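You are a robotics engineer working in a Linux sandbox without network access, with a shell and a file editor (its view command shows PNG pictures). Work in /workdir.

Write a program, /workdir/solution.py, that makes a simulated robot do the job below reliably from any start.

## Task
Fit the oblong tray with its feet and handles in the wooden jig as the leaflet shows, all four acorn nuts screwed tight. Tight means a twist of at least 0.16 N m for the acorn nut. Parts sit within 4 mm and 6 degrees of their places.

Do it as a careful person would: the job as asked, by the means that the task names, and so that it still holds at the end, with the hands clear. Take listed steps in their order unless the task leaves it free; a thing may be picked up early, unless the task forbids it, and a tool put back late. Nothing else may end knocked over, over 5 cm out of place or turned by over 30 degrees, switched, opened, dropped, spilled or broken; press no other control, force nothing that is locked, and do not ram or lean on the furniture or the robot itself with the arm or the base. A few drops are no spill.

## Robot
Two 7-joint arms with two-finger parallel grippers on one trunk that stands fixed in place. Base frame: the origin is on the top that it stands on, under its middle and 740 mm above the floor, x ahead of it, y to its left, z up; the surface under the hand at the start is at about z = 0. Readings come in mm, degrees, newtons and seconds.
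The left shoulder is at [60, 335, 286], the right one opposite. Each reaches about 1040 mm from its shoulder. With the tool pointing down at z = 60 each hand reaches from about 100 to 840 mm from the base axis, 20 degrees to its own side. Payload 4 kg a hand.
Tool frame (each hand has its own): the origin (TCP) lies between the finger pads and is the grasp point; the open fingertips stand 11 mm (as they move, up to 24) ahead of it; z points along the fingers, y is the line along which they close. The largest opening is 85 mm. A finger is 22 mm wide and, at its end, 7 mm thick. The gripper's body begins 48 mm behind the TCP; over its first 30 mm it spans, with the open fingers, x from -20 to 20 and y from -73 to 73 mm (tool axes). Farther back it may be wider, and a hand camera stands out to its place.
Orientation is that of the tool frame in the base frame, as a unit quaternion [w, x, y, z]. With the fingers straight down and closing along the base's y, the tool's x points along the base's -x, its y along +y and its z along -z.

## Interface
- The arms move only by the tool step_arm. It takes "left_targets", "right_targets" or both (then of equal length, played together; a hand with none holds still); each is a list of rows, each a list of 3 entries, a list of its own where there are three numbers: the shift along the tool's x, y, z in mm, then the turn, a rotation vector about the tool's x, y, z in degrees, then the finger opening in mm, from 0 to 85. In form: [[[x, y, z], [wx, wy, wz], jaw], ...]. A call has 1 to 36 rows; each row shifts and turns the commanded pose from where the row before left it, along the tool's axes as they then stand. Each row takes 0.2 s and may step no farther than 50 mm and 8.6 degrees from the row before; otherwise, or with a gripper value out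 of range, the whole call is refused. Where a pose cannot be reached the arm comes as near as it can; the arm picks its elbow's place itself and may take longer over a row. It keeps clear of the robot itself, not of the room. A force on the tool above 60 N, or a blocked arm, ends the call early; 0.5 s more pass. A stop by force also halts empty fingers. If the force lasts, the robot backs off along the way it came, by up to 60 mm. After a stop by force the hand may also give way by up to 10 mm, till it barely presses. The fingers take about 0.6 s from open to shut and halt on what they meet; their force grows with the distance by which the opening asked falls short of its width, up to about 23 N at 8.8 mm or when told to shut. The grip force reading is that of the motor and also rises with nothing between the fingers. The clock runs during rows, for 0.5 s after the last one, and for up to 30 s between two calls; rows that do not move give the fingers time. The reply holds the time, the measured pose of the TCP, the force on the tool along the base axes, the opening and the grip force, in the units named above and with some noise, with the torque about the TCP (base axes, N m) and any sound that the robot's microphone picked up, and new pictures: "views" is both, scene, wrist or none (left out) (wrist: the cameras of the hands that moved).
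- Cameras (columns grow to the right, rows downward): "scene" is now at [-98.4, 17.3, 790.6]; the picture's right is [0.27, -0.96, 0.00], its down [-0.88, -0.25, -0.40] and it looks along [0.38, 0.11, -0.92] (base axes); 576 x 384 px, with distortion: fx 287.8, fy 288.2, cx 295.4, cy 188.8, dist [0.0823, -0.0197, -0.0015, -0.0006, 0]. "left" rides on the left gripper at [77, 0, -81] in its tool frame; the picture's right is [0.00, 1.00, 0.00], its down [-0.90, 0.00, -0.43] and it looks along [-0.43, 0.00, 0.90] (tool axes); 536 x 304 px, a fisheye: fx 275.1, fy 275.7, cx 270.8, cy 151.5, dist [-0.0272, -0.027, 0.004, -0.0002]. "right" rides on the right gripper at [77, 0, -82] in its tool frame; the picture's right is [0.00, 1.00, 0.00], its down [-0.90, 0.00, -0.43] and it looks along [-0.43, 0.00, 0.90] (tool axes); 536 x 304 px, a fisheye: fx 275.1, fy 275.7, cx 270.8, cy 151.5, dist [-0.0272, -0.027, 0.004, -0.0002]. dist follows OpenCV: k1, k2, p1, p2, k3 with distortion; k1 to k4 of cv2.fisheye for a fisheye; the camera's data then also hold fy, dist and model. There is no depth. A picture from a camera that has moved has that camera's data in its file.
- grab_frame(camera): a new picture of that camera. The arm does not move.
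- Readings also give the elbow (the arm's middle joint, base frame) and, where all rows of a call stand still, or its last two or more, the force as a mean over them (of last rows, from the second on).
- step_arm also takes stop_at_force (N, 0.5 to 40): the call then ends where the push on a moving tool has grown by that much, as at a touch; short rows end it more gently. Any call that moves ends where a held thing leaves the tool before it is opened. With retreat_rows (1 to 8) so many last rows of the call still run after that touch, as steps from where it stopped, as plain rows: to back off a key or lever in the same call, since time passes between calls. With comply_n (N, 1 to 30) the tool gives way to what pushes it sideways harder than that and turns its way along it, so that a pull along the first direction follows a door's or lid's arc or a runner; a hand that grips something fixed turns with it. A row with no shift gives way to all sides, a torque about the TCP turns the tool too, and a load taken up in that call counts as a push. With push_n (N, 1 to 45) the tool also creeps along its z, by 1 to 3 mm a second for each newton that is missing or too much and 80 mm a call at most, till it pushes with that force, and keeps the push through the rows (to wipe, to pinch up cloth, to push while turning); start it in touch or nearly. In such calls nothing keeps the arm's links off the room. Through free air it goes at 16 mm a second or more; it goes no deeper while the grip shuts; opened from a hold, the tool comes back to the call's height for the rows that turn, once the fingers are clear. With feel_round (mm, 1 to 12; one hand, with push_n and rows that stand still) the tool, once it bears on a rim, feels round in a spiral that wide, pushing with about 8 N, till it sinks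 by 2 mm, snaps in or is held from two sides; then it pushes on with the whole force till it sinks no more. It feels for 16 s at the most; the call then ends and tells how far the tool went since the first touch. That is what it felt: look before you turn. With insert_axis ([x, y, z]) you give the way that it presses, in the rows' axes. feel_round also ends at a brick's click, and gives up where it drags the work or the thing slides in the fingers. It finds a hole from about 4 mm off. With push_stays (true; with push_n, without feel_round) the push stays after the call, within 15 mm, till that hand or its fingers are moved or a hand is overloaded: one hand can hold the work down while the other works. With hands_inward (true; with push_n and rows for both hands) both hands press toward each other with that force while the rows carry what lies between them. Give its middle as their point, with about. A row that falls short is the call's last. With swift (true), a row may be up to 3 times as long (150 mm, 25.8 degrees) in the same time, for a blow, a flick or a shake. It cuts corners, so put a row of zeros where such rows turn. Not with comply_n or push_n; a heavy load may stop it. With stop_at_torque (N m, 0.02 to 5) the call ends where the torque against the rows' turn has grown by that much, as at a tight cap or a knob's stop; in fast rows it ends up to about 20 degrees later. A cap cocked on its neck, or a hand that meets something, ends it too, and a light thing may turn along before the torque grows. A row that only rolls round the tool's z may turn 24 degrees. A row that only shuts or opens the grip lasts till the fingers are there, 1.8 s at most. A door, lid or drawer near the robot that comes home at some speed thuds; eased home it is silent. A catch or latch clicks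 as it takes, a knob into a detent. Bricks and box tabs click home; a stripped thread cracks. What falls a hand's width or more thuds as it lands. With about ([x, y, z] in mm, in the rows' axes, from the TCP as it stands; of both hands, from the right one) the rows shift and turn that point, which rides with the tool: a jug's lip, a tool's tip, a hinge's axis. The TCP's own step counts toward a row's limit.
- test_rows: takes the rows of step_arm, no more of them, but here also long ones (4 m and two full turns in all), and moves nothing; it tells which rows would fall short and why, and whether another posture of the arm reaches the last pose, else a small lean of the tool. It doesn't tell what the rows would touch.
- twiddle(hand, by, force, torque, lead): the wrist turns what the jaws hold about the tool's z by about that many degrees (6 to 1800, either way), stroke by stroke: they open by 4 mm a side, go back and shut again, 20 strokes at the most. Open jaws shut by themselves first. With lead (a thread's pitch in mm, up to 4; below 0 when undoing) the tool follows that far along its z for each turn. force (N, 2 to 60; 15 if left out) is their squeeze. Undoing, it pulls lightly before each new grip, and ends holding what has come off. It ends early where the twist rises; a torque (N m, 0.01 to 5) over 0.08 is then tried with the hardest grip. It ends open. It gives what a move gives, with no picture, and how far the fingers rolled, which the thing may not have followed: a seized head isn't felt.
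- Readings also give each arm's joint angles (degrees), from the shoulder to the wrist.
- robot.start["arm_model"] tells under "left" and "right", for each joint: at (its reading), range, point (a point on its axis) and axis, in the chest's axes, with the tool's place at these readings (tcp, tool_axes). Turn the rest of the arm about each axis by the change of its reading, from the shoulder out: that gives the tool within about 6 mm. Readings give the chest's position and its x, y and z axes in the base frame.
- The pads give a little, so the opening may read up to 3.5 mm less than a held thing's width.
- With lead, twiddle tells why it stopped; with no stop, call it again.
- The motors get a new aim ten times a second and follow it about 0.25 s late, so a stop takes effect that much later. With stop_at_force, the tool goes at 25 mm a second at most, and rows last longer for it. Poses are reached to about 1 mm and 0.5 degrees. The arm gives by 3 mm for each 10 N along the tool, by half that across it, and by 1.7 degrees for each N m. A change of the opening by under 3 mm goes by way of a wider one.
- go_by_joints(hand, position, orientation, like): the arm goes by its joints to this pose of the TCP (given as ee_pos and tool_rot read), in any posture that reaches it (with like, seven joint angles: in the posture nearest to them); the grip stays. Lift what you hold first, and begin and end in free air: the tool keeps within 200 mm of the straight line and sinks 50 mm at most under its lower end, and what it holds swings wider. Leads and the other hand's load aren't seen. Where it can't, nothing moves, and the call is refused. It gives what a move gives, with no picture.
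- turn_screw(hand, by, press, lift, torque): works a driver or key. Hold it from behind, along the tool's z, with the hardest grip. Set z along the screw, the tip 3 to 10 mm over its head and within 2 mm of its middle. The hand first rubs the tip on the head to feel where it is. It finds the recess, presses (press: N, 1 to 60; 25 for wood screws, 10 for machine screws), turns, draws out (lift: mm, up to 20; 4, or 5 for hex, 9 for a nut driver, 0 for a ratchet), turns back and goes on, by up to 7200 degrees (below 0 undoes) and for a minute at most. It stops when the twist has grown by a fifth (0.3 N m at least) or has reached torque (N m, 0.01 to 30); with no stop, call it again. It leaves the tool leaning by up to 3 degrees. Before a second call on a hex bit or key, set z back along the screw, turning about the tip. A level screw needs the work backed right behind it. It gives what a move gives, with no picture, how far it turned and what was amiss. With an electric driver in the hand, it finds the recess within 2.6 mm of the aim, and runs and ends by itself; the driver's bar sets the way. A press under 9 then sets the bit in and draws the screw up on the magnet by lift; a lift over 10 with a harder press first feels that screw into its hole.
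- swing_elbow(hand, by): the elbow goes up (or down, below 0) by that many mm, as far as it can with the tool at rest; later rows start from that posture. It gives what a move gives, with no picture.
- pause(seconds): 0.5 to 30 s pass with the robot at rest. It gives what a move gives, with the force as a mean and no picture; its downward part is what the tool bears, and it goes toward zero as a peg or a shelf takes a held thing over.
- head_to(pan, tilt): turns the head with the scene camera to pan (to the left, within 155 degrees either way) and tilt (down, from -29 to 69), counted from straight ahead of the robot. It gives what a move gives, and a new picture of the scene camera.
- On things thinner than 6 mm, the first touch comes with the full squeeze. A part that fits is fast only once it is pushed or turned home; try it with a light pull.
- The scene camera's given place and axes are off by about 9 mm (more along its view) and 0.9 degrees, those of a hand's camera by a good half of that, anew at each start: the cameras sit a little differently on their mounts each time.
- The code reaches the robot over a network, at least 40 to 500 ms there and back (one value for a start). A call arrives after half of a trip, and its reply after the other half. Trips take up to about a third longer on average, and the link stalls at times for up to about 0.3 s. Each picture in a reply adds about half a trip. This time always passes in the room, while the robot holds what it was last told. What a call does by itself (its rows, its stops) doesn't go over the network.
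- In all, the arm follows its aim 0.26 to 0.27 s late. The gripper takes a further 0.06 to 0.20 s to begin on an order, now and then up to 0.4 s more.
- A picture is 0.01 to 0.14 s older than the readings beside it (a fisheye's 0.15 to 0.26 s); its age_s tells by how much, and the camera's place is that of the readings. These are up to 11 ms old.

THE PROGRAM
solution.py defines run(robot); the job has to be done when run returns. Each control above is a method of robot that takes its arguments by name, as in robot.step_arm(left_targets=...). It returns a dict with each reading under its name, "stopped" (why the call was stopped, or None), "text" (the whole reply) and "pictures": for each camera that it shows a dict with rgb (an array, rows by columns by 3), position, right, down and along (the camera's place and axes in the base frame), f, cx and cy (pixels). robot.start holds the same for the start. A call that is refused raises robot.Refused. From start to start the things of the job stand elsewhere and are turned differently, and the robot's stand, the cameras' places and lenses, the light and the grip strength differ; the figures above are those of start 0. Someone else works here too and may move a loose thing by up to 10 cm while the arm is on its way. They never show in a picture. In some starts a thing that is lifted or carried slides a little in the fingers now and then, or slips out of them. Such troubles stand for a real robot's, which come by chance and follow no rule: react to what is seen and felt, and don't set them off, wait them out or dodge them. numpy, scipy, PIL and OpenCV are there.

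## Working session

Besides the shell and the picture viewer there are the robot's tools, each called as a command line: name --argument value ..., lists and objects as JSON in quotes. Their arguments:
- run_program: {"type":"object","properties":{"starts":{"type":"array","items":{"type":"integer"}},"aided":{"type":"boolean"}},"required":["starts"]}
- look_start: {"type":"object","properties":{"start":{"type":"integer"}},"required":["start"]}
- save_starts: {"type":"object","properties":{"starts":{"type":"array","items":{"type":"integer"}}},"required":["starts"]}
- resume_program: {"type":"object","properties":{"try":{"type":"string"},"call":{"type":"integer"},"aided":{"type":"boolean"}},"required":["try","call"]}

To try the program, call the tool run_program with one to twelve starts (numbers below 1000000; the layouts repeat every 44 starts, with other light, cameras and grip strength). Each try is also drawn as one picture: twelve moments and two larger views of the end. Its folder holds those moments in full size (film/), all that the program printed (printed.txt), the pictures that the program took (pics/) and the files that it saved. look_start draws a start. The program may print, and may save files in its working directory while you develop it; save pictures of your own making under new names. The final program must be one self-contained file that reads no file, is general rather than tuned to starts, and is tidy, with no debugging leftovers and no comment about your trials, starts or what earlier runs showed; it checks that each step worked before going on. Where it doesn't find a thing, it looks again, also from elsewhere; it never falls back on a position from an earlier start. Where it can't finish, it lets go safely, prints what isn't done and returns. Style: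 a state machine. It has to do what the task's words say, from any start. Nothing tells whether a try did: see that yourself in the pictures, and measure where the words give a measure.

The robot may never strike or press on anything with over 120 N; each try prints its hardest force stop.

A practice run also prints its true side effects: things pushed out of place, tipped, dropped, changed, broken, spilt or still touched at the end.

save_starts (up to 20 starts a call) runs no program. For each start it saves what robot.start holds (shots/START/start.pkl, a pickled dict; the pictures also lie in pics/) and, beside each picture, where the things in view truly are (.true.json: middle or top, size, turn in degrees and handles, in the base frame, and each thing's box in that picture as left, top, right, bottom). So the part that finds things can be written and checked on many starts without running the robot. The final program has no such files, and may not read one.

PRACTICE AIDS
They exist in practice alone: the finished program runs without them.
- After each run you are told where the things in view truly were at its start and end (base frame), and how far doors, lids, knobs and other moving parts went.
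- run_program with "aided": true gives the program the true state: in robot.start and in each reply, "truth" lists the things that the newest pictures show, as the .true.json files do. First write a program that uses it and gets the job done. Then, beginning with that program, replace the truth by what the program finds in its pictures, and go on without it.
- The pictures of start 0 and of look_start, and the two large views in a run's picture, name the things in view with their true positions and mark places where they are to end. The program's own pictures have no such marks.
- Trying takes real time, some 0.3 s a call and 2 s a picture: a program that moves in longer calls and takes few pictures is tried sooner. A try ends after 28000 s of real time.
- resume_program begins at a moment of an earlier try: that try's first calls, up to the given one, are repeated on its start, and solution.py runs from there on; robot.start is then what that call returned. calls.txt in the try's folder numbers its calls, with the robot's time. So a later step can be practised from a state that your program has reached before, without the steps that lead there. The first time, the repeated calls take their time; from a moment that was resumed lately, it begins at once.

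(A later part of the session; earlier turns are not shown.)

```bash
cd /workdir && cat src/h_plan.py src/i_arm.py src/l_motion.py
```

```text
# ---------------------------------------------------------------- planning the arms' ways

CAMERA = shift(77, 0, -81.5) @ turn(y=-25.5)    # in the tool frame; it looks along its z
CLUTTER = 68.0      # whatever lies about unseen is lower than this


def stance_of(side, tool):
    """A tool pose in terms that blend well: the wrist's bearing and distance, the tool's height, spin and lean."""
    reach = wrist_of(tool) - SHOULDER[side]
    bearing = np.degrees(np.arctan2(reach[1], reach[0]))
    *_, z, w = Rotation.from_matrix((tool @ DOWN)[:3, :3]).as_quat()
    yaw = 2 * np.degrees(np.arctan2(z, w))
    lean = twist_between(np.eye(4), turn(z=-yaw) @ tool @ DOWN)[3:5]
    roll = 180 - posture(side, tool)[0][6]
    return vec(bearing, np.hypot(*reach[:2]), tool[2, 3], roll + wrapped(OUTWARD[side] * (yaw - bearing) - roll), *lean)


def tools_at(side, stances):
    """The tool poses for stances, with the wrist kept within the arm's span."""
    bearing, distance, height, spin = stances.T[:4]
    axes = (Rotation.from_euler('z', bearing + OUTWARD[side] * spin, degrees=True)
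            * Rotation.from_rotvec(np.c_[stances[:, 4:], 0 * spin], degrees=True)).as_matrix() @ DOWN[:3, :3]
    rise = height - HAND * axes[:, 2, 2] - SHOULDER[side][2]
    distance = np.clip(distance, *(np.sqrt(np.maximum(span ** 2 - rise ** 2, 0)) for span in SPAN))
    reach = np.c_[distance * np.cos(np.radians(bearing)), distance * np.sin(np.radians(bearing)), rise]
    tools = np.tile(np.eye(4), (len(stances), 1, 1))
    tools[:, :3, :3], tools[:, :3, 3] = axes, SHOULDER[side] + reach + HAND * axes[:, :, 2]
    return tools


def travelled(tools):
    """How far along a way each of its poses lies, in rows at full speed."""
    steps = np.linalg.norm(np.diff(tools[:, :3, 3], axis=0), axis=1)
    turns = Rotation.from_matrix(tools[1:, :3, :3] @ np.swapaxes(tools[:-1, :3, :3], 1, 2)).magnitude()
    return np.r_[0, np.cumsum(np.maximum(steps / 42, np.degrees(turns) / 7.6))]


def sweep(side, stances, pace):
    """Tool poses from the first stance by way of the others, `pace` rows apart."""
    way = [stances[0]]
    for start, end in zip(stances, stances[1:]):
        shares = np.linspace(0, 1, 25)
        run = travelled(tools_at(side, start + (end - start) * shares[:, None]))
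        shares = np.interp(np.linspace(0, run[-1], int(np.ceil(run[-1] / pace - 0.01)) + 1), run, shares)
        way += list(start + (end - start) * shares[1:, None])
    return tools_at(side, np.array(way))


def swing(tools, tool):
    """The cost of the turn from one tool pose to each of the others."""
    return 0.15 * Rotation.from_matrix(tools[:, :3, :3] @ tool[:3, :3].T).magnitude()


def strain(side, tools):
    """How near the poses bring the arm to its limits: 0 when at ease, infinite when beyond them."""
    joints = posture(side, tools)[0]
    spare = np.minimum(joints - JOINT_LOW, JOINT_HIGH - joints)[..., [0, 1, 4, 5, 6]].min(-1)
    span = np.linalg.norm(wrist_of(tools) - SHOULDER[side], axis=-1)
    spare = np.minimum(spare, np.minimum(span - SPAN[0], SPAN[1] - span) + 0.01)
    return np.where(spare < 0, np.inf, ramp(spare, 30, 0) ** 2)


@lru_cache(maxsize=None)
def part_balls(kind):
    return np.vstack([carry_balls(frame, balls_in(np.array([-half, half])))
                      for frame, half in ([block((-140, -92, 0), (140, 92, 24))] if kind == 'tray' else BLOCKS[kind])])


class Space:
    """The room that one arm has to move in."""

    def __init__(self, side, blocks, robot_balls):
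        self.side, self.robot_balls = side, robot_balls
        self.frames, self.halves = blocks

    def to_blocks(self, balls, chosen=slice(None), skim=False):
        """From each ball to each block; with `skim`, a fingertip that stays above a block counts as well clear of it."""
        frames, halves = self.frames[chosen], self.halves[chosen]
        axes, radii = frames[:, :3, :3], balls[..., 3:]
        local = (balls[..., :3] @ np.hstack(axes)).reshape(balls.shape[:-1] + (-1, 3)) - (frames[:, None, :3, 3] @ axes)[:, 0]
        beyond = np.maximum(np.abs(local) - halves, 0)
        distances = np.sqrt(np.einsum('...k,...k', beyond, beyond)) - radii
        return distances + 9 * ((beyond[..., 2] > radii + 0.5) & (radii < 5)) if skim else distances

    def room(self, tools, balls, skim=False):
        """For each tool pose, the least distance from the arm, with these balls on its tool, to anything else."""
        hand = carry_balls(tools, balls)
        links = link_balls(self.side, posture(self.side, tools)[1], wrist_of(tools))
        near = self.to_blocks(np.c_[tools[:, :3, 3], np.full(len(tools), 280)]).min(0) < 0
        large = self.halves.max(1) > 150
        outer = np.concatenate([hand, links[:, 9:]], 1)
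        between = cdist(outer[..., :3].reshape(-1, 3), self.robot_balls[:, :3]) - self.robot_balls[:, 3]
        return np.min([self.to_blocks(hand, near | large, skim).min((1, 2)), self.to_blocks(links[:, 3:], large).min((1, 2)),
                       np.min(between.min(1).reshape(outer.shape[:2]) - outer[..., 3], 1)], 0)

    def cost(self, stops, balls):
        """How awkward each candidate is, infinite if it can't be done; stops[n, k] is its k-th pose."""
        costs = strain(self.side, stops).max(1)
        able = np.isfinite(costs)
        if able.any():
            room = self.room(stops[able].reshape(-1, 4, 4), balls, skim=True).reshape(-1, stops.shape[1]).min(1)
            costs[able] += np.where(room < 0.5, np.inf, 3 * ramp(room, 9, 0) ** 2)
        return costs

    def blindness(self, tools, target):
        """For each tool pose, 1 if something stands between its camera and the target, else 0."""
        sight = balls_along((tools @ CAMERA)[..., :3, 3], target, 6, 12)[..., :-1, :]
        near = self.to_blocks(np.r_[target, 250]) < 0
        return 1.0 * (self.to_blocks(sight, near).min((-2, -1)) < 0)

    def passable(self, stances, balls, needed):
        tools = sweep(self.side, stances, 0.3)
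        joints = posture(self.side, tools)[0]
        low, high = np.minimum(JOINT_LOW - 3, joints[0] - 1), np.maximum(JOINT_HIGH + 3, joints[0] + 1)
        return (np.all((joints > low) & (joints < high)) and np.all(np.abs(np.diff(joints, axis=0)) < 25)
                and self.room(tools, balls).min() > needed)

    def routes(self, start, end, balls, level=False):
        """Free ways between two tool poses as stances, the plainest first: up, across and down; `level` keeps the lean."""
        ends = [stance_of(self.side, tool) for tool in (start, end)]
        lowest = [np.min(carry_balls(tool, balls) @ (0, 0, 1, -1)) for tool in (start, end)]
        rooms = self.room(np.array([start, end]), balls)
        for lift in (0, 45, 110, 200, 300):
            first, last = (stance + (0, 0, max(0, CLUTTER + lift - low), 0, 0, 0) for stance, low in zip(ends, lowest))
            if not all(self.passable(leg, balls, min(0.5, room - 1.5))
                       for leg, room in zip(([ends[0], first], [ends[1], last]), rooms)):
                return
            tops = self.room(tools_at(self.side, np.array([first, last])), balls)
            for distance in (None, 420, 560, 330):
                detour = [vec(stance[0], distance, *stance[2:4], *stance[4:] * level) for stance in (first, last) if distance]
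                if self.passable([first, *detour, last], balls, np.clip(tops.min() - 1, min(1, rooms[0] - 1.5), 8)):
                    yield [ends[0], first, *detour, last, ends[1]]


def viewpoints(target, distances, yaws, elevations=(64.5, 52, 77, 40)):
    """Tool poses whose camera looks at the target, and how far each is from the first choices."""
    choices = list(itertools.product(enumerate(distances), enumerate(elevations), yaws))
    tools = [shift(*target) @ turn(z=yaw) @ turn(y=elevation - 90) @ DOWN @ shift(z=-distance) @ inverse(CAMERA)
             for (_, distance), (_, elevation), yaw in choices]
    return np.array(tools), np.array([0.8 * far + 0.5 * steep for (far, _), (steep, _), _ in choices])


# ---------------------------------------------------------------- moving the arms

class Mishap(Exception):
    """A step that didn't work out; its text says why."""


class NoWay(Mishap):
    """An arm can't get somewhere; it hasn't set out."""


@dataclass
class Load:
    """A part in the fingers."""
    kind: str
    pose: np.ndarray    # in the tool frame
    width: float


def line(start, end, step, turn_step=7.6):
    """Poses on the straight way to the end, at most `step` and `turn_step` apart."""
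    distance, angle = gap(start, end)
    count = int(np.ceil(max(distance / step, angle / turn_step, 1e-3)))
    twist = twist_between(start, end)
    return [nudged(start, twist * (n + 1) / count) for n in range(count)]


def rows_of(start, poses, jaws):
    rows = []
    for before, after, jaw in zip([start, *poses], poses, jaws):
        twist = twist_between(np.eye(4), inverse(before) @ after).round(4)
        rows.append([twist[:3].tolist(), twist[3:].tolist(), float(jaw)])
    return rows


class Arm:
    """One arm: `aim` is where it settles for what it was last told, `load` the part in its fingers."""

    def __init__(self, rig, side):
        self.rig, self.side = rig, side
        self.aim, self.jaw, self.load = self.tool, min(self.width, OPEN), None
        self.samples = 0
        self.home = upright(340, 260 * OUTWARD[side], 450, 180) @ DOWN

    def read(self, name):
        return self.rig.reading[f'{self.side}_{name}']

    @property
    def tool(self):
        w, *xyz = self.read('tool_rot')
        pose = shift(*self.read('ee_pos'))
        pose[:3, :3] = Rotation.from_quat([*xyz, w]).as_matrix()
        return pose

    @property
    def width(self):
        return float(np.clip(self.read('gripper_width'), 0, OPEN))

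    def tool_balls(self, jaw=None):
        """Balls on the tool: the hand and what it holds."""
        balls = hand_balls(round(self.width if jaw is None else jaw))
        return np.vstack([balls, carry_balls(self.load.pose, part_balls(self.load.kind))]) if self.load else balls

    @property
    def resting(self):
        return gap(self.aim, self.home)[0] < 30

    @property
    def holding(self):
        return self.load is not None and self.width > max(0.35 * self.load.width, self.load.width - 12)

    def links(self):
        return link_balls(self.side, vec(*self.read('elbow')), wrist_of(self.tool))

    def resume(self):
        """Takes up the measured pose as the aim, after a call that didn't end where it was told."""
        self.aim, self.samples = self.tool, 0

    def play(self, poses, jaws=None, **options):
        """Runs through the poses, a row each; returns why it stopped early, or None."""
        jaws = [self.jaw] * len(poses) if jaws is None else jaws
        for first in range(0, len(poses), 36):
            chunk = poses[first:first + 36]
            rows = rows_of(self.aim, chunk, jaws[first:])
            reply = self.rig.call('step_arm', **{f'{self.side}_targets': rows}, **options)
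            distance, angle = gap(self.aim, chunk[-1])
            self.aim, self.jaw = chunk[-1], rows[-1][2]
            short = any('out of reach' in key for key in reply)
            if reply['stopped'] or short or 'push_n' in options:
                self.resume()
                if self.load and not self.holding:
                    raise Mishap(f'the {self.load.kind} has slipped out of the fingers')
                return reply['stopped'] or ('out of reach' if short else None)
            if 'stop_at_torque' in options:
                return None
            self.samples = 1 if distance > 45 or angle > 15 else min(self.samples + 1, 3)
        self.aim = nudged(self.aim, twist_between(self.aim, self.tool) / self.samples)
        return None

    def glide(self, end, step=20.0, **options):
        return self.play(line(self.aim, end, step, min(7.6, step / 2)), **options)

    def move(self, end, step=20.0, **options):
        """A glide that has to get to its end."""
        stop = self.glide(end, step, **options)
        if stop:
            raise Mishap(f'the {self.side} arm was stopped: {stop}')

    def grip(self, jaw):
        self.rig.call('step_arm', **{f'{self.side}_targets': rows_of(self.aim, [self.aim], [jaw])})
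        self.jaw = jaw

    def manages(self, poses):
        """Whether the robot itself expects to follow these poses."""
        poses = poses[::-1][::(len(poses) - 1) // 36 + 1][::-1]
        reply = self.rig.call('test_rows', **{f'{self.side}_targets': rows_of(self.aim, poses, [self.jaw] * 36)})
        return not any('fall short' in key for key in reply)

    def raise_elbow(self):
        """Brings the elbow back to the top of its swing, where the plans expect it."""
        best = posture(self.side, self.tool)[1]
        if np.linalg.norm(best - self.read('elbow')) > 60:
            self.rig.call('swing_elbow', hand=self.side, by=float(best[2] - self.read('elbow')[2]))

    def unwind(self):
        """From any posture in free air: up, and by the joints to the resting place."""
        stance = stance_of(self.side, self.tool)
        self.glide(tools_at(self.side, np.array([[*stance[:2], max(stance[2], 380), *stance[3:]]]))[0], 35)
        x, y, z, w = Rotation.from_matrix(self.home[:3, :3]).as_quat().tolist()
        self.rig.call('go_by_joints', hand=self.side, position=place(self.home).tolist(), orientation=[w, x, y, z],
                      like=posture(self.side, self.home)[0].tolist())
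        self.resume()


class Rig:
    """The link to the robot: its latest readings, its arms and its cameras."""

    def __init__(self, robot):
        self.robot, self.reading = robot, dict(robot.start)
        self.arms = [Arm(self, side) for side in SIDES]
        self.cameras = {name: Camera(table_colour(picture)) for name, picture in robot.start['pictures'].items()}

    def call(self, control, **arguments):
        try:
            reply = getattr(self.robot, control)(**arguments)
        except self.robot.Refused as refusal:
            raise Mishap(f'{control} was refused: {refusal}') from refusal
        self.reading.update(reply)
        return reply

    def other(self, arm):
        return self.arms[arm is self.arms[0]]

    def view_of(self, name, picture):
        balls, blocks = [TRUNK], []
        for arm in self.arms:
            balls.append(arm.links())
            if arm.side == name:
                blocks = [carry(arm.tool, corners) for corners in finger_blocks(arm.width)]
            else:
                balls.append(carry_balls(arm.tool, hand_balls(round(arm.width))))
        return View(picture, self.cameras[name], np.vstack(balls), blocks)

    def look(self, name):
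        """A new view from that camera, once the arms have come to rest."""
        self.call('pause', seconds=0.7)
        return self.view_of(name, self.call('grab_frame', camera=name)['pictures'][name])


# ---------------------------------------------------------------- getting about the bench

class Motion:
    """Moves the arms about the bench without touching anything; an idle arm waits at its resting place."""

    def __init__(self, rig, bench):
        self.rig, self.bench = rig, bench
        self.looks = []     # the side, target and eye of each visit

    def space(self, arm, without=(), as_it_is=False):
        other = self.rig.other(arm)
        if as_it_is or other.load:
            balls = [carry_balls(other.tool, other.tool_balls()), other.links()]
        else:
            balls = [carry_balls(other.home, hand_balls(OPEN)),
                     link_balls(other.side, posture(other.side, other.home)[1], wrist_of(other.home))]
        return Space(arm.side, self.bench.blocks(without), np.vstack([TRUNK, *balls]))

    def travel(self, arm, end, jaw=None):
        jaw = arm.jaw if jaw is None else jaw
        tray = arm.load is not None and arm.load.kind == 'tray'
        balls = arm.tool_balls(max(jaw, arm.width))
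        arm.raise_elbow()
        for route in itertools.islice(self.space(arm, as_it_is=True).routes(arm.aim, end, balls, level=tray), 4):
            way = [*sweep(arm.side, route, 0.5 if tray else 1)[1:-1], end]
            if arm.manages(way):
                stop = arm.play(way, [jaw] * len(way))
                if stop:
                    raise Mishap(f'the {arm.side} arm was stopped on its way: {stop}')
                return
        raise NoWay(f'the {arm.side} arm finds no way to {place(end).round()}')

    def rest(self, arm):
        if not arm.resting and not arm.load:
            try:
                self.travel(arm, arm.home)
            except NoWay:
                arm.unwind()

    def go(self, arm, end, jaw=None):
        self.rest(self.rig.other(arm))
        self.travel(arm, end, jaw)

    def visit(self, target, distances=(230, 290, 360), arms=None, yaws=range(0, 360, 30)):
        """A view of the target from a free hand's camera.

        Where it can be had, it is from another side than before, and toward the wall, so that no lamp glares on the metal.
        """
        options = []
        for arm in arms or [arm for arm in self.rig.arms if not arm.load]:
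            tools, costs = viewpoints(target, distances, yaws)
            eyes, balls = (tools @ CAMERA)[:, :3, 3], arm.tool_balls(max(arm.jaw, arm.width))
            costs += self.space(arm).cost(tools[:, None], balls + (0, 0, 0, 8)) + swing(tools, arm.aim) + 0.4 * arm.resting
            costs += 2 * ramp(unit(target - eyes) @ self.bench.wall[:3, 1], 0.3, -0.2)
            for side, before, eye in self.looks[-24:]:
                if side == arm.side and np.linalg.norm(before - target) < 40:
                    costs += 1.5 * ramp(np.linalg.norm(eyes - eye, axis=1), 160, 0)
            options += [(cost, arm, tool, eye) for cost, tool, eye in zip(costs, tools, eyes)
                        if np.isfinite(cost) and not behind_leaflet(self.bench.leaflet, eye, target)
                        and np.min(carry_balls(tool, balls) @ (0, 0, 1, -1)) > CLUTTER]
        for _, arm, tool, eye in sorted(options, key=lambda option: option[0])[:12]:
            try:
                self.go(arm, tool)
            except NoWay:
                continue
            self.looks.append((arm.side, target, eye))
            return self.rig.look(arm.side)
        raise NoWay(f'no hand can look at {target.round()}')

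    def rehearse(self, arm, part, transfer):
        """Whether the arm can get through a whole transfer."""
        self.rest(self.rig.other(arm))
        holds = holds_of(part.kind, is_lying(part))
        pick, put = part.pose @ transfer.grasp, transfer.goal @ transfer.grasp
        loaded = np.vstack([hand_balls(round(holds.width)), carry_balls(inverse(transfer.grasp), part_balls(part.kind))])
        there = next(self.space(arm).routes(arm.aim, pick @ shift(z=-HOVER), hand_balls(holds.opening)), None)
        onward = next(self.space(arm, [part]).routes(shift(z=12) @ pick, shift(z=25) @ put, loaded, part.kind == 'tray'), None)
        return bool(there and onward) and arm.manages([*sweep(arm.side, there, 4)[1:], pick,
                                                       *sweep(arm.side, onward, 4)[1:], put])

    def plan(self, part, goals, twist=False, most_skew=np.inf):
        """A transfer of the part to one of the goals that has been rehearsed, or None."""
        options = [(arm, [transfer for transfer in transfers(self.space(arm, [part]), part, goals, arm.aim, twist)
                          if transfer.skew <= most_skew]) for arm in self.rig.arms]
        for arm, ways in sorted(options, key=lambda option: option[1][0].cost + 0.4 * option[0].resting if option[1] else 0):
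            failed = []
            for transfer in ways:
                if len(failed) < 10 and all(gap(transfer.grasp, grasp)[1] > 17 for grasp in failed):
                    if self.rehearse(arm, part, transfer):
                        return transfer
                    failed.append(transfer.grasp)
        return None

    def free_places(self, kind, near, without=()):
        """Poses on clear table, within easy reach of both arms if there are any such, for setting a part down."""
        points = FLOOR_PLAN[::4, ::4].reshape(-1, 2)
        reach = np.array([np.linalg.norm(points - shoulder[:2], axis=1) for shoulder in SHOULDER.values()])
        scores = np.abs(reach - 500).max(0) + 0.2 * np.linalg.norm(points - near[:2], axis=1)
        inside = (plan_value(self.bench.top, points) > (170 if kind == 'tray' else 90)) & (points[:, 0] > 180)
        points = points[inside][np.argsort(scores[inside])][:400]
        space = self.space(self.rig.arms[0], without)
        things = space.frames[:, 2, 3] > 0
        radius = {'tray': 185, 'handle': 100}.get(kind, 65)
        clear = space.to_blocks(np.c_[points, np.full(len(points), 15), np.full(len(points), radius)], things).min(1) > 0
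        clear &= tray_radius(self.bench.jig, np.c_[points, 0 * points[:, 0]]) > 1 + radius / 150
        chosen = []
        for point in points[clear]:
            if len(chosen) < 4 and all(np.linalg.norm(point - other) > 70 for other in chosen):
                chosen.append(point)
        return np.array([upright(*point, 0, yaw) for point in chosen for yaw in range(0, 360, 45)]).reshape(-1, 4, 4)
```

```bash
cd /workdir && cat src/j_grasp.py src/k_spot.py dev/wrap.py build.py
```

```text
# ---------------------------------------------------------------- ways to hold the parts

TIP = 24.2      # how far the nearly closed fingertips stand ahead of the TCP
PAD = 11.0      # half a pad's width
HOVER = 60.0    # how far back the hand stops to look before it grips
FIRST_TURN = 48.0       # given to a nut before the fingers first let go of it
STROKE_OPENING = 31


def pinch(frame, pitch, across, back):
    """The tool pose, closing along the frame's y, that has the frame's origin between its pads, `back` from the tips."""
    return frame @ turn(y=pitch) @ DOWN @ shift(-across, 0, back - TIP)


def pinch_down_to(frame, pitch, depth, across=0.0):
    """A pinch whose lowest corner lies `depth` under the frame's origin."""
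    sin, cos = np.sin(np.radians(pitch)), np.cos(np.radians(pitch))
    across -= 5 * sin
    return pinch(frame, pitch, across, (depth - PAD * abs(sin) - across * sin) / cos)


@dataclass
class Holds:
    """The ways to hold a part: tool poses in its frame, and how poor each is."""
    tools: np.ndarray
    costs: np.ndarray
    width: float        # what the opening reads with the part held
    opening: float      # before the grip
    release: float      # after it


@lru_cache(maxsize=None)
def holds_of(kind, lying):
    pitches = (0, 10, -10, 20, -20, 30, -30, 40, -40, 50, -50)
    if lying:
        height, across, back, sizes = {'foot': (22, 3.5, 6.5, (22.5, 42, 40)), 'nut': (17, 3.5, 6.5, (23.5, 42, 40)),
                                       'handle': (31, 7, 4, (47, 66, 64))}[kind]
        ways = [(pinch(upright(0, 0, height, yaw), pitch, across * np.sign(pitch), back), abs(abs(pitch) - 45) / 15)
                for yaw in (0, 180) for pitch in (35, -35, 45, -45, 55, -55)]
    elif kind == 'tray':
        sizes = (3.5, 14, 14)
        ways = [(pinch_down_to(turn(z=side) @ shift(x, -87.7, 6.3) @ turn(x=33) @ upright(0, 0, 11, yaw), pitch, 11),
                 (pitch / 25) ** 2 + (x / 16) ** 2)
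                for side in (0, 180) for yaw in (0, 180) for x in (0, 12, -12, 24, -24) for pitch in pitches]
    elif kind == 'handle':
        sizes = (12, 36, 26)
        ways = [(pinch(upright(0, 0, 44.5, yaw), pitch, 0, TIP - 2), (pitch / 35) ** 2)
                for yaw in (90, 270) for pitch in pitches + (60, -60)]
    else:
        height, depth, sizes = {'foot': (22, 13, (22.5, 38, 36)), 'nut': (13, 10, (23.5, 38, 32))}[kind]
        ways = [(pinch_down_to(upright(0, 0, height, yaw), pitch, depth, across), (pitch / 25) ** 2 + (across / 6) ** 2)
                for yaw in range(0, 360, 15) for pitch in pitches for across in ((0, 5, -5) if abs(pitch) < 15 else (0,))]
    return Holds(*map(np.array, zip(*ways)), *sizes)


def is_lying(part):
    return tilt_of(part.pose) > 45


def stops_round(tools, back, up):
    """For each tool pose: itself, drawn back along the fingers, and lifted."""
    return np.stack([tools, tools @ shift(z=-back / 2), tools @ shift(z=-back), shift(z=up) @ tools], 1)


def turned_about(pivot, angle):
    """A turn about the upright through a pose, clockwise as seen from above."""
    return shift(*place(pivot)) @ turn(z=-angle) @ shift(*-place(pivot))


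def equivalents(kind, pose):
    return np.array([pose @ turn(z=yaw) for yaw in range(0, 360, SYMMETRY[kind])])


@dataclass
class Transfer:
    """A way for one arm to take a part to a goal."""
    cost: float
    skew: float         # the share of the cost that is due to a poor hold
    side: str
    grasp: np.ndarray   # the tool's pose in the part's frame
    goal: np.ndarray


def place_costs(space, places, release, twist_about=None):
    stops = stops_round(places, 40, 25)
    if twist_about is not None:
        stops = np.concatenate([stops] + [turned_about(twist_about, share * FIRST_TURN) @ stops[:, :1] for share in (0.5, 1)], 1)
    return space.cost(stops, hand_balls(release))


def transfers(space, part, goals, tool, twist):
    """The best ways for the space's arm, with its tool at `tool`, to take the part to a goal and maybe twist it there."""
    holds = holds_of(part.kind, is_lying(part))
    picks = part.pose @ holds.tools
    costs = holds.costs + swing(picks, tool) + space.cost(stops_round(picks, HOVER, 15), hand_balls(holds.opening))
    costs += space.blindness(stops_round(picks, HOVER, 15)[:, :3], carry(part.pose, middle(part.kind))).sum(1)
    order, found = np.argsort(costs)[:np.count_nonzero(np.isfinite(costs))], []
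    for batch in (order[first:first + 24] for first in range(0, len(order), 24)):
        places = (goals[:, None] @ holds.tools[batch]).reshape(-1, 4, 4)
        extra = place_costs(space, places, holds.release, goals[0] if twist else None)
        extra += swing(places @ np.tile(np.linalg.inv(picks[batch]), (len(goals), 1, 1)), np.eye(4)) / 2
        found += [Transfer(total.min(), holds.costs[index], space.side, holds.tools[index], goals[total.argmin()])
                  for index, total in zip(batch, (costs[batch] + extra.reshape(len(goals), -1)).T) if np.isfinite(total.min())]
        if len(found) >= 30:
            break
    return sorted(found, key=lambda transfer: transfer.cost)


@dataclass
class Stroke:
    """A way to turn a nut beside its handle: the tool rolls to and fro about a pose that closes across the handle."""
    tool: np.ndarray
    first: int
    last: int
    cost: float = 0.0

    def at(self, roll):
        return self.tool @ turn(z=roll)

    def roll_of(self, tool):
        return yaw_of(inverse(self.tool) @ tool)

    def rows(self, start, end):
        """The poses from one roll to another; the first, which hardly moves, gives the fingers time."""
        return [self.at(roll) for roll in np.linspace(start, end, int(np.ceil(abs(end - start) / 23.9)) + 1)]


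def strokes(space, nut, tool):
    """The strokes that the space's arm, with its tool at `tool`, has room for."""
    found = []
    outward = stance_of(space.side, nut @ DOWN)[0]
    for lean, across, (first, last) in itertools.product((0, 3, 6), (90, 270), ((-47, 47), (-47, 0), (0, 47), (-23, 23))):
        leaning = turn(z=outward) @ turn(y=-lean) @ turn(z=yaw_of(nut) - outward + across)
        stroke = Stroke(shift(*carry(nut, (0, 0, 13))) @ leaning @ DOWN @ shift(z=-16), first, last)
        along = np.array([stroke.at(roll) for roll in np.linspace(first, last, 9)])
        stops = np.concatenate([along, along[[0, -1]] @ shift(z=-40)])
        stroke.cost = space.cost(stops[None], hand_balls(STROKE_OPENING))[0] + lean + 94 / (last - first) + swing(along[:1], tool)[0]
        found.append(stroke)
    return [stroke for stroke in found if np.isfinite(stroke.cost)]


# ---------------------------------------------------------------- spotting the small parts

def resting(kind, lying, yaw):
    """A part's pose on a level surface, with its middle over the origin."""
    slope, height = {'foot': (90, 11.4), 'nut': (88.5, 11.5), 'handle': (95.5, 10.2)}[kind] if lying else (0, 0)
    pose = upright(0, 0, height, yaw) @ turn(y=slope)
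    return shift(*carry(pose, middle(kind)) * (-1, -1, 0)) @ pose


RESTS = [(kind, [resting(kind, lying, yaw) for yaw in yaws]) for kind, lying, yaws in (
    ('nut', False, (0,)), ('foot', False, (0, 30, 60)), ('handle', False, range(0, 180, 10)),
    ('nut', True, range(0, 360, 45)), ('foot', True, range(0, 360, 24)), ('handle', True, range(0, 360, 12)))]


def outline_pixels(lens, kind, pose):
    pixels = lens.project(carry(pose, np.vstack(SHAPES[kind])))
    return np.split(pixels, np.cumsum([len(piece) for piece in SHAPES[kind]])[:-1])


def paint(pieces, size):
    image = np.zeros(size, np.uint8)
    for pixels in pieces:
        cv2.fillConvexPoly(image, cv2.convexHull(np.round(pixels * 8).astype(np.int32)), 1, shift=3)
    return image


def evidence_of(view, bench):
    """For each pixel: 1 where it shows a loose part, -1 where it doesn't, 0 where the view can't tell."""
    lens, size = view.lens, view.clear.shape
    rays = lens.rays(np.stack(np.meshgrid(np.arange(1, size[1], 3), np.arange(1, size[0], 3)), -1))

    def hits(z):
        return place(lens.pose) + rays * ((z - lens.pose[2, 3]) / np.minimum(rays[..., 2:], -1e-3))

    def grown(mask):
        return cv2.resize(cv2.dilate(mask.astype(np.uint8), np.ones((3, 3))), size[::-1], interpolation=cv2.INTER_NEAREST) > 0

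    blind = (plan_value(bench.top, hits(10)) < 8) | behind_leaflet(bench.leaflet, place(lens.pose), hits(0))
    fixture = np.any([np.all(np.abs(carry(inverse(bench.jig), hits(z))[..., :2]) < JIG_HALF, -1) for z in (0, JIG_TOP)]
                     + [tray_radius(tray.pose, hits(tray.pose[2, 3] + z)) < reach
                        for tray in bench.parts('tray') for z, reach in ((0, 0.93), (23, 1.03))], 0)
    plain = 2 * np.maximum(view.contrast('part'), view.likeness('speck') * (not lens.fisheye)) - 1
    strict = np.maximum(2 * view.likeness('bare brass') - 1, view.likeness('glare') - 1)
    evidence = np.where(grown(fixture), strict, plain) * (view.clear & ~grown(blind))
    for slot in bench.slots:
        if slot.filled and slot.kind != 'tray' and (slot.kind != 'foot' or not bench.slots[4].filled):
            evidence *= 1 - cv2.dilate(paint(outline_pixels(lens, slot.kind, slot.pose), size), np.ones((7, 7)))
    return evidence.astype(np.float32)


def agreement(evidence, lens, kind, pose):
    """How much evidence a part's silhouette covers, and what share of it can be seen."""
    covered = evidence[paint(outline_pixels(lens, kind, pose), evidence.shape) > 0]
    area = max(len(covered), 1)
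    return covered.sum() - 0.1 * np.count_nonzero(covered == 0), covered.sum() / area, np.count_nonzero(covered) / area


def guesses(view, bench, evidence, blob):
    """For each kind and way of resting, the pose whose silhouette covers most of a blob's evidence."""
    lens = view.lens
    rows, columns = np.nonzero(blob)
    centre = vec(columns.mean(), rows.mean())
    zoom = 0.7 / view.sharpness(lens.on_level(centre, 15))
    corner = vec(columns.min(), rows.min()) - 100 / zoom
    size = (vec(np.ptp(columns), np.ptp(rows)) * zoom + 200).astype(int)
    own = np.where(cv2.dilate(blob.astype(np.uint8), np.ones((5, 5))) > 0, evidence, np.minimum(evidence, 0))
    patch = cv2.warpAffine(own, np.c_[np.eye(2), -corner] * zoom, tuple(size)) - 0.08
    levels = {0.0, JIG_TOP, *(tray.pose[2, 3] + TRAY_FLOOR for tray in bench.parts('tray'))}
    for (kind, poses), level in itertools.product(RESTS, levels):
        height = level + carry(poses[0], middle(kind))[2]
        spot = lens.on_level(centre, height)
        if level not in bench.level(spot + box((-12, 12), (-12, 12), (0,))):
            continue
        found = []
        for pose in poses:
            pieces = [pixels * zoom for pixels in outline_pixels(lens, kind, shift(*spot[:2], level) @ pose)]
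            low, high = np.vstack(pieces).min(0), np.vstack(pieces).max(0)
            template = paint([pixels - low for pixels in pieces], np.minimum(high - low + 2, size)[::-1].astype(int))
            _, gain, _, where = cv2.minMaxLoc(cv2.matchTemplate(patch, template.astype(np.float32), cv2.TM_CCORR))
            found.append((gain, centre + corner + (where - low) / zoom, pose))
        gain, pixel, pose = max(found, key=lambda guess: guess[0])
        yield gain, kind, shift(*lens.on_level(pixel, height)[:2], level) @ pose


@dataclass
class Sighting:
    kind: str
    pose: np.ndarray
    quality: float      # from about 0.2 for a glimpse to over 1 for a close look


def identify(view, bench, evidence, blob):
    """The part that explains most of a blob, or None; one that stands is the likelier."""
    options = sorted(((gain * (1 if tilt_of(pose) < 45 else 0.8), kind, pose)
                      for gain, kind, pose in guesses(view, bench, evidence, blob)), key=lambda guess: -guess[0])
    best, most = None, 0
    for gain, kind, pose in options[:4]:
        if gain > max(40, 0.6 * options[0][0]):
            sharpness = view.sharpness(place(pose))
            found = fit(kind, pose, [view], FLAT * (1, 1, 1, 1, 1, 3), (2 + 3 * sharpness, 3, 2, 1.5))
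            gain, purity, seen = agreement(evidence, view.lens, kind, found.pose)
            gain *= (1 + found.match) * (1 if tilt_of(pose) < 45 else 0.8)
            rests = abs(bench.level(carry(found.pose, middle(kind))) - np.min(carry(pose, SHAPES[kind][0])[:, 2])) < 5
            if gain > most and rests and purity > 0.4 * seen and found.match > 0.4:
                best, most = Sighting(kind, found.pose, min(sharpness, 1.4) * found.match * seen * found.seen), gain
    return best


def spot(view, bench, evidence, wanted):
    """The parts that the view shows at points for which wanted(point) holds."""
    evidence, sightings = evidence.copy(), []
    open_blobs = cv2.morphologyEx((evidence > 0).astype(np.uint8), cv2.MORPH_CLOSE, np.ones((3, 3)))
    for _ in range(30):
        count, labels, statistics, centres = cv2.connectedComponentsWithStats(open_blobs)
        points = view.lens.on_level(centres[1:], 15) if count > 1 else []
        areas = [area / view.sharpness(point) ** 2 * wanted(point) for area, point in zip(statistics[1:, 4], points)]
        if max(areas, default=0) < 110:
            break
        blob = labels == 1 + np.argmax(areas)
        sighting = identify(view, bench, evidence, blob)
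        if sighting:
            sightings.append(sighting)
            explained = cv2.dilate(paint(outline_pixels(view.lens, sighting.kind, sighting.pose), blob.shape), np.ones((3, 3)))
            evidence[explained > 0] = 0
            blob = explained > 0 if np.any(blob & (explained > 0)) else blob
        open_blobs[blob] = 0
        if sighting and view.lens.fisheye:
            open_blobs = cv2.morphologyEx(open_blobs, cv2.MORPH_OPEN, np.ones((2, 2)))
    return sightings


def notice(view, bench, wanted):
    """Brings the bench's loose small parts up to date with a view."""
    evidence = evidence_of(view, bench)
    for part in [part for part in bench.loose if part.kind != 'tray' and wanted(place(part.pose))]:
        _, purity, seen = agreement(evidence, view.lens, part.kind, part.pose)
        pixel = view.lens.project(carry(part.pose, middle(part.kind)))
        if seen > 0.6 and purity < -0.5 * seen and np.all((pixel > 8) & (pixel < vec(*evidence.shape[::-1]) - 8)):
            bench.loose.remove(part)
    for sighting in spot(view, bench, evidence, wanted):
        rivals = [part for part in bench.loose if part.kind != 'tray' and overlap(part, sighting)]
        if all(sighting.quality > min(0.7, part.quality) for part in rivals):
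            kept = min(rivals, key=lambda part: apart(part.pose, sighting.pose), default=Thing(sighting.kind, sighting.pose))
            kept.kind, kept.pose, kept.quality = sighting.kind, sighting.pose, sighting.quality
            bench.loose = [part for part in bench.loose if part not in rivals] + [kept]


def overlap(one, other):
    """Whether two sightings claim the same room."""
    first, second = (carry_balls(part.pose, part_balls(part.kind)) for part in (one, other))
    return np.min(cdist(first[:, :2], second[:, :2]) - first[:, 3:] - second[:, 3]) < -6


# ================================================================ development wrapper
import pickle as _pk, time as _tm, traceback as _tb, base64 as _b64, zlib as _zl, builtins as _bi
np.set_printoptions(precision=1, suppress=True, linewidth=200)
_LOG = open('log.txt', 'w')
def print(*a, **k):
    _bi.print(*a, file=_LOG, flush=True)
    if not str(a[0]).startswith(('  ', '[')): _bi.print(f"@{_S['job'].rig.reading['time']:.0f}s #{_S['calls']}" if _S['job'] else '', *a)
_S = dict(calls=0, looks=0, state='', truth=None, job=None)
_KIND = {'tray foot': 'foot', 'oblong tray': 'tray', 'tray handle': 'handle', 'acorn nut': 'nut', 'leaflet': 'leaflet'}
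def _ps(P): return f"({P[0,3]:.1f} {P[1,3]:.1f} {P[2,3]:.1f} y{yaw_of(P):.1f} t{tilt_of(P):.1f})"
def _true(kind, pose):
    c = carry(pose, middle(kind)); T = [t for t in (_S['truth'] or []) if _KIND.get(t['name']) == kind]
    if not T: return ''
    t = min(T, key=lambda t: np.linalg.norm(vec(*t['centre']) - c)); e = c - t['centre']
    return f" err[{e[0]:.1f} {e[1]:.1f} {e[2]:.1f} y{wrapped(yaw_of(pose) - t['yaw'], dict(SYMMETRY, leaflet=360)[kind]) * (kind != 'nut'):.1f} T{t['tilt']} z{t['foot_top_z'][0]:.0f}]"
_call0 = Rig.call
def _call(self, control, **a):
    _S['calls'] += 1
    r = _call0(self, control, **a)
    if r.get('truth') and control == 'grab_frame': _S['truth'] = r['truth']
    odd = {k: v for k, v in r.items() if not k.startswith(('left_', 'right_', 'chest', 'stopped')) and k not in ('taken', 'text', 'time', 'truth', 'pictures', 'head pan, tilt', 'arm_model') and 'joints allow' not in k}
    if control == 'test_rows': odd = {k: v for k, v in odd.items() if 'fall short' in k}
    if r.get('stopped') and not ('stop_at_force' in a and 'changed by as much' in r['stopped']): odd['STOP'] = r['stopped']
    if odd: print(f"      #{_S['calls']} {control}", str(odd)[:330])
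    if control == 'swing_elbow': print('      swing', a, 'now off', np.linalg.norm(posture(a['hand'], self.arms[SIDES.index(a['hand'])].tool)[1] - r[a['hand'] + '_elbow']).round())
    return r
Rig.call = _call
_look0 = Rig.look
def _look(self, name):
    v = _look0(self, name); j = _S['job']
    pic = dict(v.picture); pic['rgb'] = cv2.imencode('.png', pic['rgb'])[1]
    b = j.bench
    d = dict(pic=pic, name=name, last={k: x for k, x in self.reading.items() if k not in ('pictures', 'arm_model', 'text', 'truth')}, truth=_S['truth'], state=_S['state'],
             wood=v.camera.wood, mount=v.camera.mount, call=_S['calls'], load={a.side: (a.load.kind, a.load.pose) for a in self.arms if a.load},
             bench=b and dict(top=b.top.astype(np.float16), jig=b.jig, leaflet=b.leaflet, wall=b.wall, loose=[(p.kind, p.pose, p.quality) for p in b.loose], filled=[s.filled for s in b.slots]))
    open(f"look_{_S['looks']:03d}.pkl", 'wb').write(_zl.compress(_pk.dumps(d), 1)); v.number = _S['looks']; _S['looks'] += 1
    return v
Rig.look = _look
_fit0 = fit
def fit(kind, pose, views, *a, **k):
    f = _fit0(kind, pose, views, *a, **k)
    import sys; who = sys._getframe(1).f_code.co_name
    if who != 'identify':
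        print(f"      fit {who} L{getattr(views[0], 'number', '')} {kind} {_ps(f.pose)} m{f.match:.2f} s{f.seen:.2f} d{twist_between(pose, f.pose)}" + (_true('tray' if kind == 'holes' else kind, f.pose) if kind != 'jig' else ''))
    return f
_cal0 = calibrate
def calibrate(jig, views):
    p, m = _cal0(jig, views); print('      calibrate', _ps(jig), '->', _ps(p), np.round(np.array(m) * 100).astype(int), {k: c.mount.round(2).tolist() for k, c in _S['job'].rig.cameras.items()}); return p, m
_spot0 = spot
def spot(view, *a):
    S = _spot0(view, *a)
    if _S['state'] != 'measure_jig' or not view.lens.fisheye:
        print(f"      spot L{getattr(view, 'number', '')}", ' | '.join(f"{s.kind}{'-lying' if is_lying(s) else ''} q{s.quality:.2f} ({s.pose[0,3]:.0f} {s.pose[1,3]:.0f} {s.pose[2,3]:.0f})" + _true(s.kind, s.pose) for s in S))
    return S
_glide0 = Arm.glide
def _glide(self, end, step=20.0, **o):
    r = _glide0(self, end, step, **o); j = _S['job']
    if 'stop_at_force' in o and _S['state'] == 'gauge': print(f"      gauge {carry(inverse(j.task.slot.pose), carry(self.tool, (0, 0, TIP)))} {r}"[:60])
    if 'stop_at_force' in o and self.load and j.task.transfer and (r or step < 2):
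        print(f"      lowered: off goal {twist_between(j.task.transfer.goal, self.tool @ self.load.pose)} F{self.read('force')} w{self.width} {'touch' if r else 'free'}")
    return r
Arm.glide = _glide
_play0 = Arm.play
def _play(self, poses, jaws=None, **o):
    r = _play0(self, poses, jaws, **o)
    if _S['state'] == 'run_down' and self.jaw == 0: print(f"      stroke T{self.read('wrist_torque')} F{self.read('force')} w{self.width} g{self.read('gripper_force')}")
    return r
Arm.play = _play
_take0 = Job.take_on
def _take(self, part, slot):
    r = _take0(self, part, slot); t = self.task and self.task.transfer
    print(f"      plan {part.kind} {_ps(part.pose)} q{part.quality:.2f} -> {slot and slot.name}: " + (f"{t.side} cost {t.cost:.1f} skew {t.skew:.1f} goal {_ps(t.goal)}" if r else 'NONE'))
    return r
Job.take_on = _take
def _state(name):
    f = getattr(Job, name)
    def g(self):
        _S['state'] = name
        print(f"[{self.rig.reading['time']:.0f}s #{_S['calls']} cpu{_tm.process_time():.0f}] {name}", flush=True)
        if self.bench and self.bench.slots:
            keep = dict(bench=self.bench, cameras=self.rig.cameras, stage=self.stage, state=name, looks=self.motion.looks, task=self.task and {**vars(self.task), 'arm': self.task.arm and self.task.arm.side},
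                        arms=[{k: v for k, v in vars(a).items() if k != 'rig'} for a in self.rig.arms], reading={k: x for k, x in self.rig.reading.items() if k not in ('pictures', 'arm_model', 'text', 'truth')})
            open(f"state_{_S['calls']:04d}_{name}.pkl", 'wb').write(_zl.compress(_dumps(keep), 1))
        if _STOP(self, name): return None
        if name in ('seat', 'set_down') and self.task.arm.load and self.rig.robot.start.get('truth') is not None and self.task.arm.load.kind != 'tray':
            a = self.task.arm; self.rig.look(a.side); print('      HELD', a.load.kind, _true(a.load.kind, a.tool @ a.load.pose), 'w', a.width, a.load.width)
        r = f(self)
        if name == 'measure_jig':
            for p in self.bench.loose: print(f"      loose {p.kind} {_ps(p.pose)} q{p.quality:.2f}")
            print('      leaflet', _ps(self.bench.leaflet), 'wall', _ps(self.bench.wall))
        return r
    setattr(Job, name, g)
class _P(_pk.Pickler):
    def persistent_id(self, o): return o.__name__ if isinstance(o, type) and o.__name__ in ('Bench', 'Thing', 'Slot', 'Load', 'Transfer', 'Camera', 'Stroke') else None
class _U(_pk.Unpickler):
    def persistent_load(self, n): return globals()[n]
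def _dumps(o):
    import io; f = io.BytesIO(); _P(f).dump(o); return f.getvalue()
for _n in 'survey measure_jig find choose approach grasp carry line_up_tray seat release set_down inspect reach_nut run_down tighten gauge recover'.split(): _state(_n)
def _STOP(job, name): return False
_RESUME = None
def run(robot):
    if _RESUME:
        import io; k = _U(io.BytesIO(_zl.decompress(_b64.b64decode(_RESUME)))).load(); _S['calls'] = _RESUME_CALL
        robot.start = {**k['reading'], **robot.start, 'pictures': {}}
    job = _S['job'] = Job(robot)
    if _RESUME:
        job.bench, job.rig.cameras, job.stage = k['bench'], k['cameras'], k['stage']; job.motion = Motion(job.rig, job.bench); job.motion.looks = k['looks']
        for a, v in zip(job.rig.arms, k['arms']): vars(a).update(v)
        if k['task']: job.task = Task(**{**k['task'], 'arm': k['task']['arm'] and job.rig.arms[SIDES.index(k['task']['arm'])]})
        job.survey = getattr(job, k['state'])
    try: job.run()
    except Exception: print('CRASH', _tb.format_exc())
    print(f"END {job.rig.reading['time']:.0f}s calls {_S['calls']} looks {_S['looks']} cpu {_tm.process_time():.0f} mishaps {job.mishaps}")
"""build.py final | dev [extra python] | resume RUNDIR CALL [extra python]"""
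import glob, sys, base64, shutil, time, os
src = ''.join(open(f).read() for f in sorted(glob.glob('/workdir/src/[a-z]_*.py')))
mode = sys.argv[1]
if mode != 'final':
    src += open('/workdir/dev/wrap.py').read()
    extra = sys.argv[2:]
    if mode == 'resume':
        f = sorted(glob.glob(f'/workdir/runs/{extra[0]}/state_{int(extra[1]):04d}_*'), key=os.path.getmtime)[0]; print(f)
        src += f"\n_RESUME = {base64.b64encode(open(f,'rb').read())!r}\n_RESUME_CALL = {int(extra[1])}\n"; extra = extra[2:]
    for e in extra: src += '\n' + (open(e).read() if e.endswith('.py') else e) + '\n'
compile(src, 'solution.py', 'exec'); open('/workdir/solution.py', 'w').write(src)
shutil.copytree('/workdir/src', f'/workdir/bak/src_{time.strftime("%d_%H%M%S")}')
print(len(src.splitlines()), 'lines')
```

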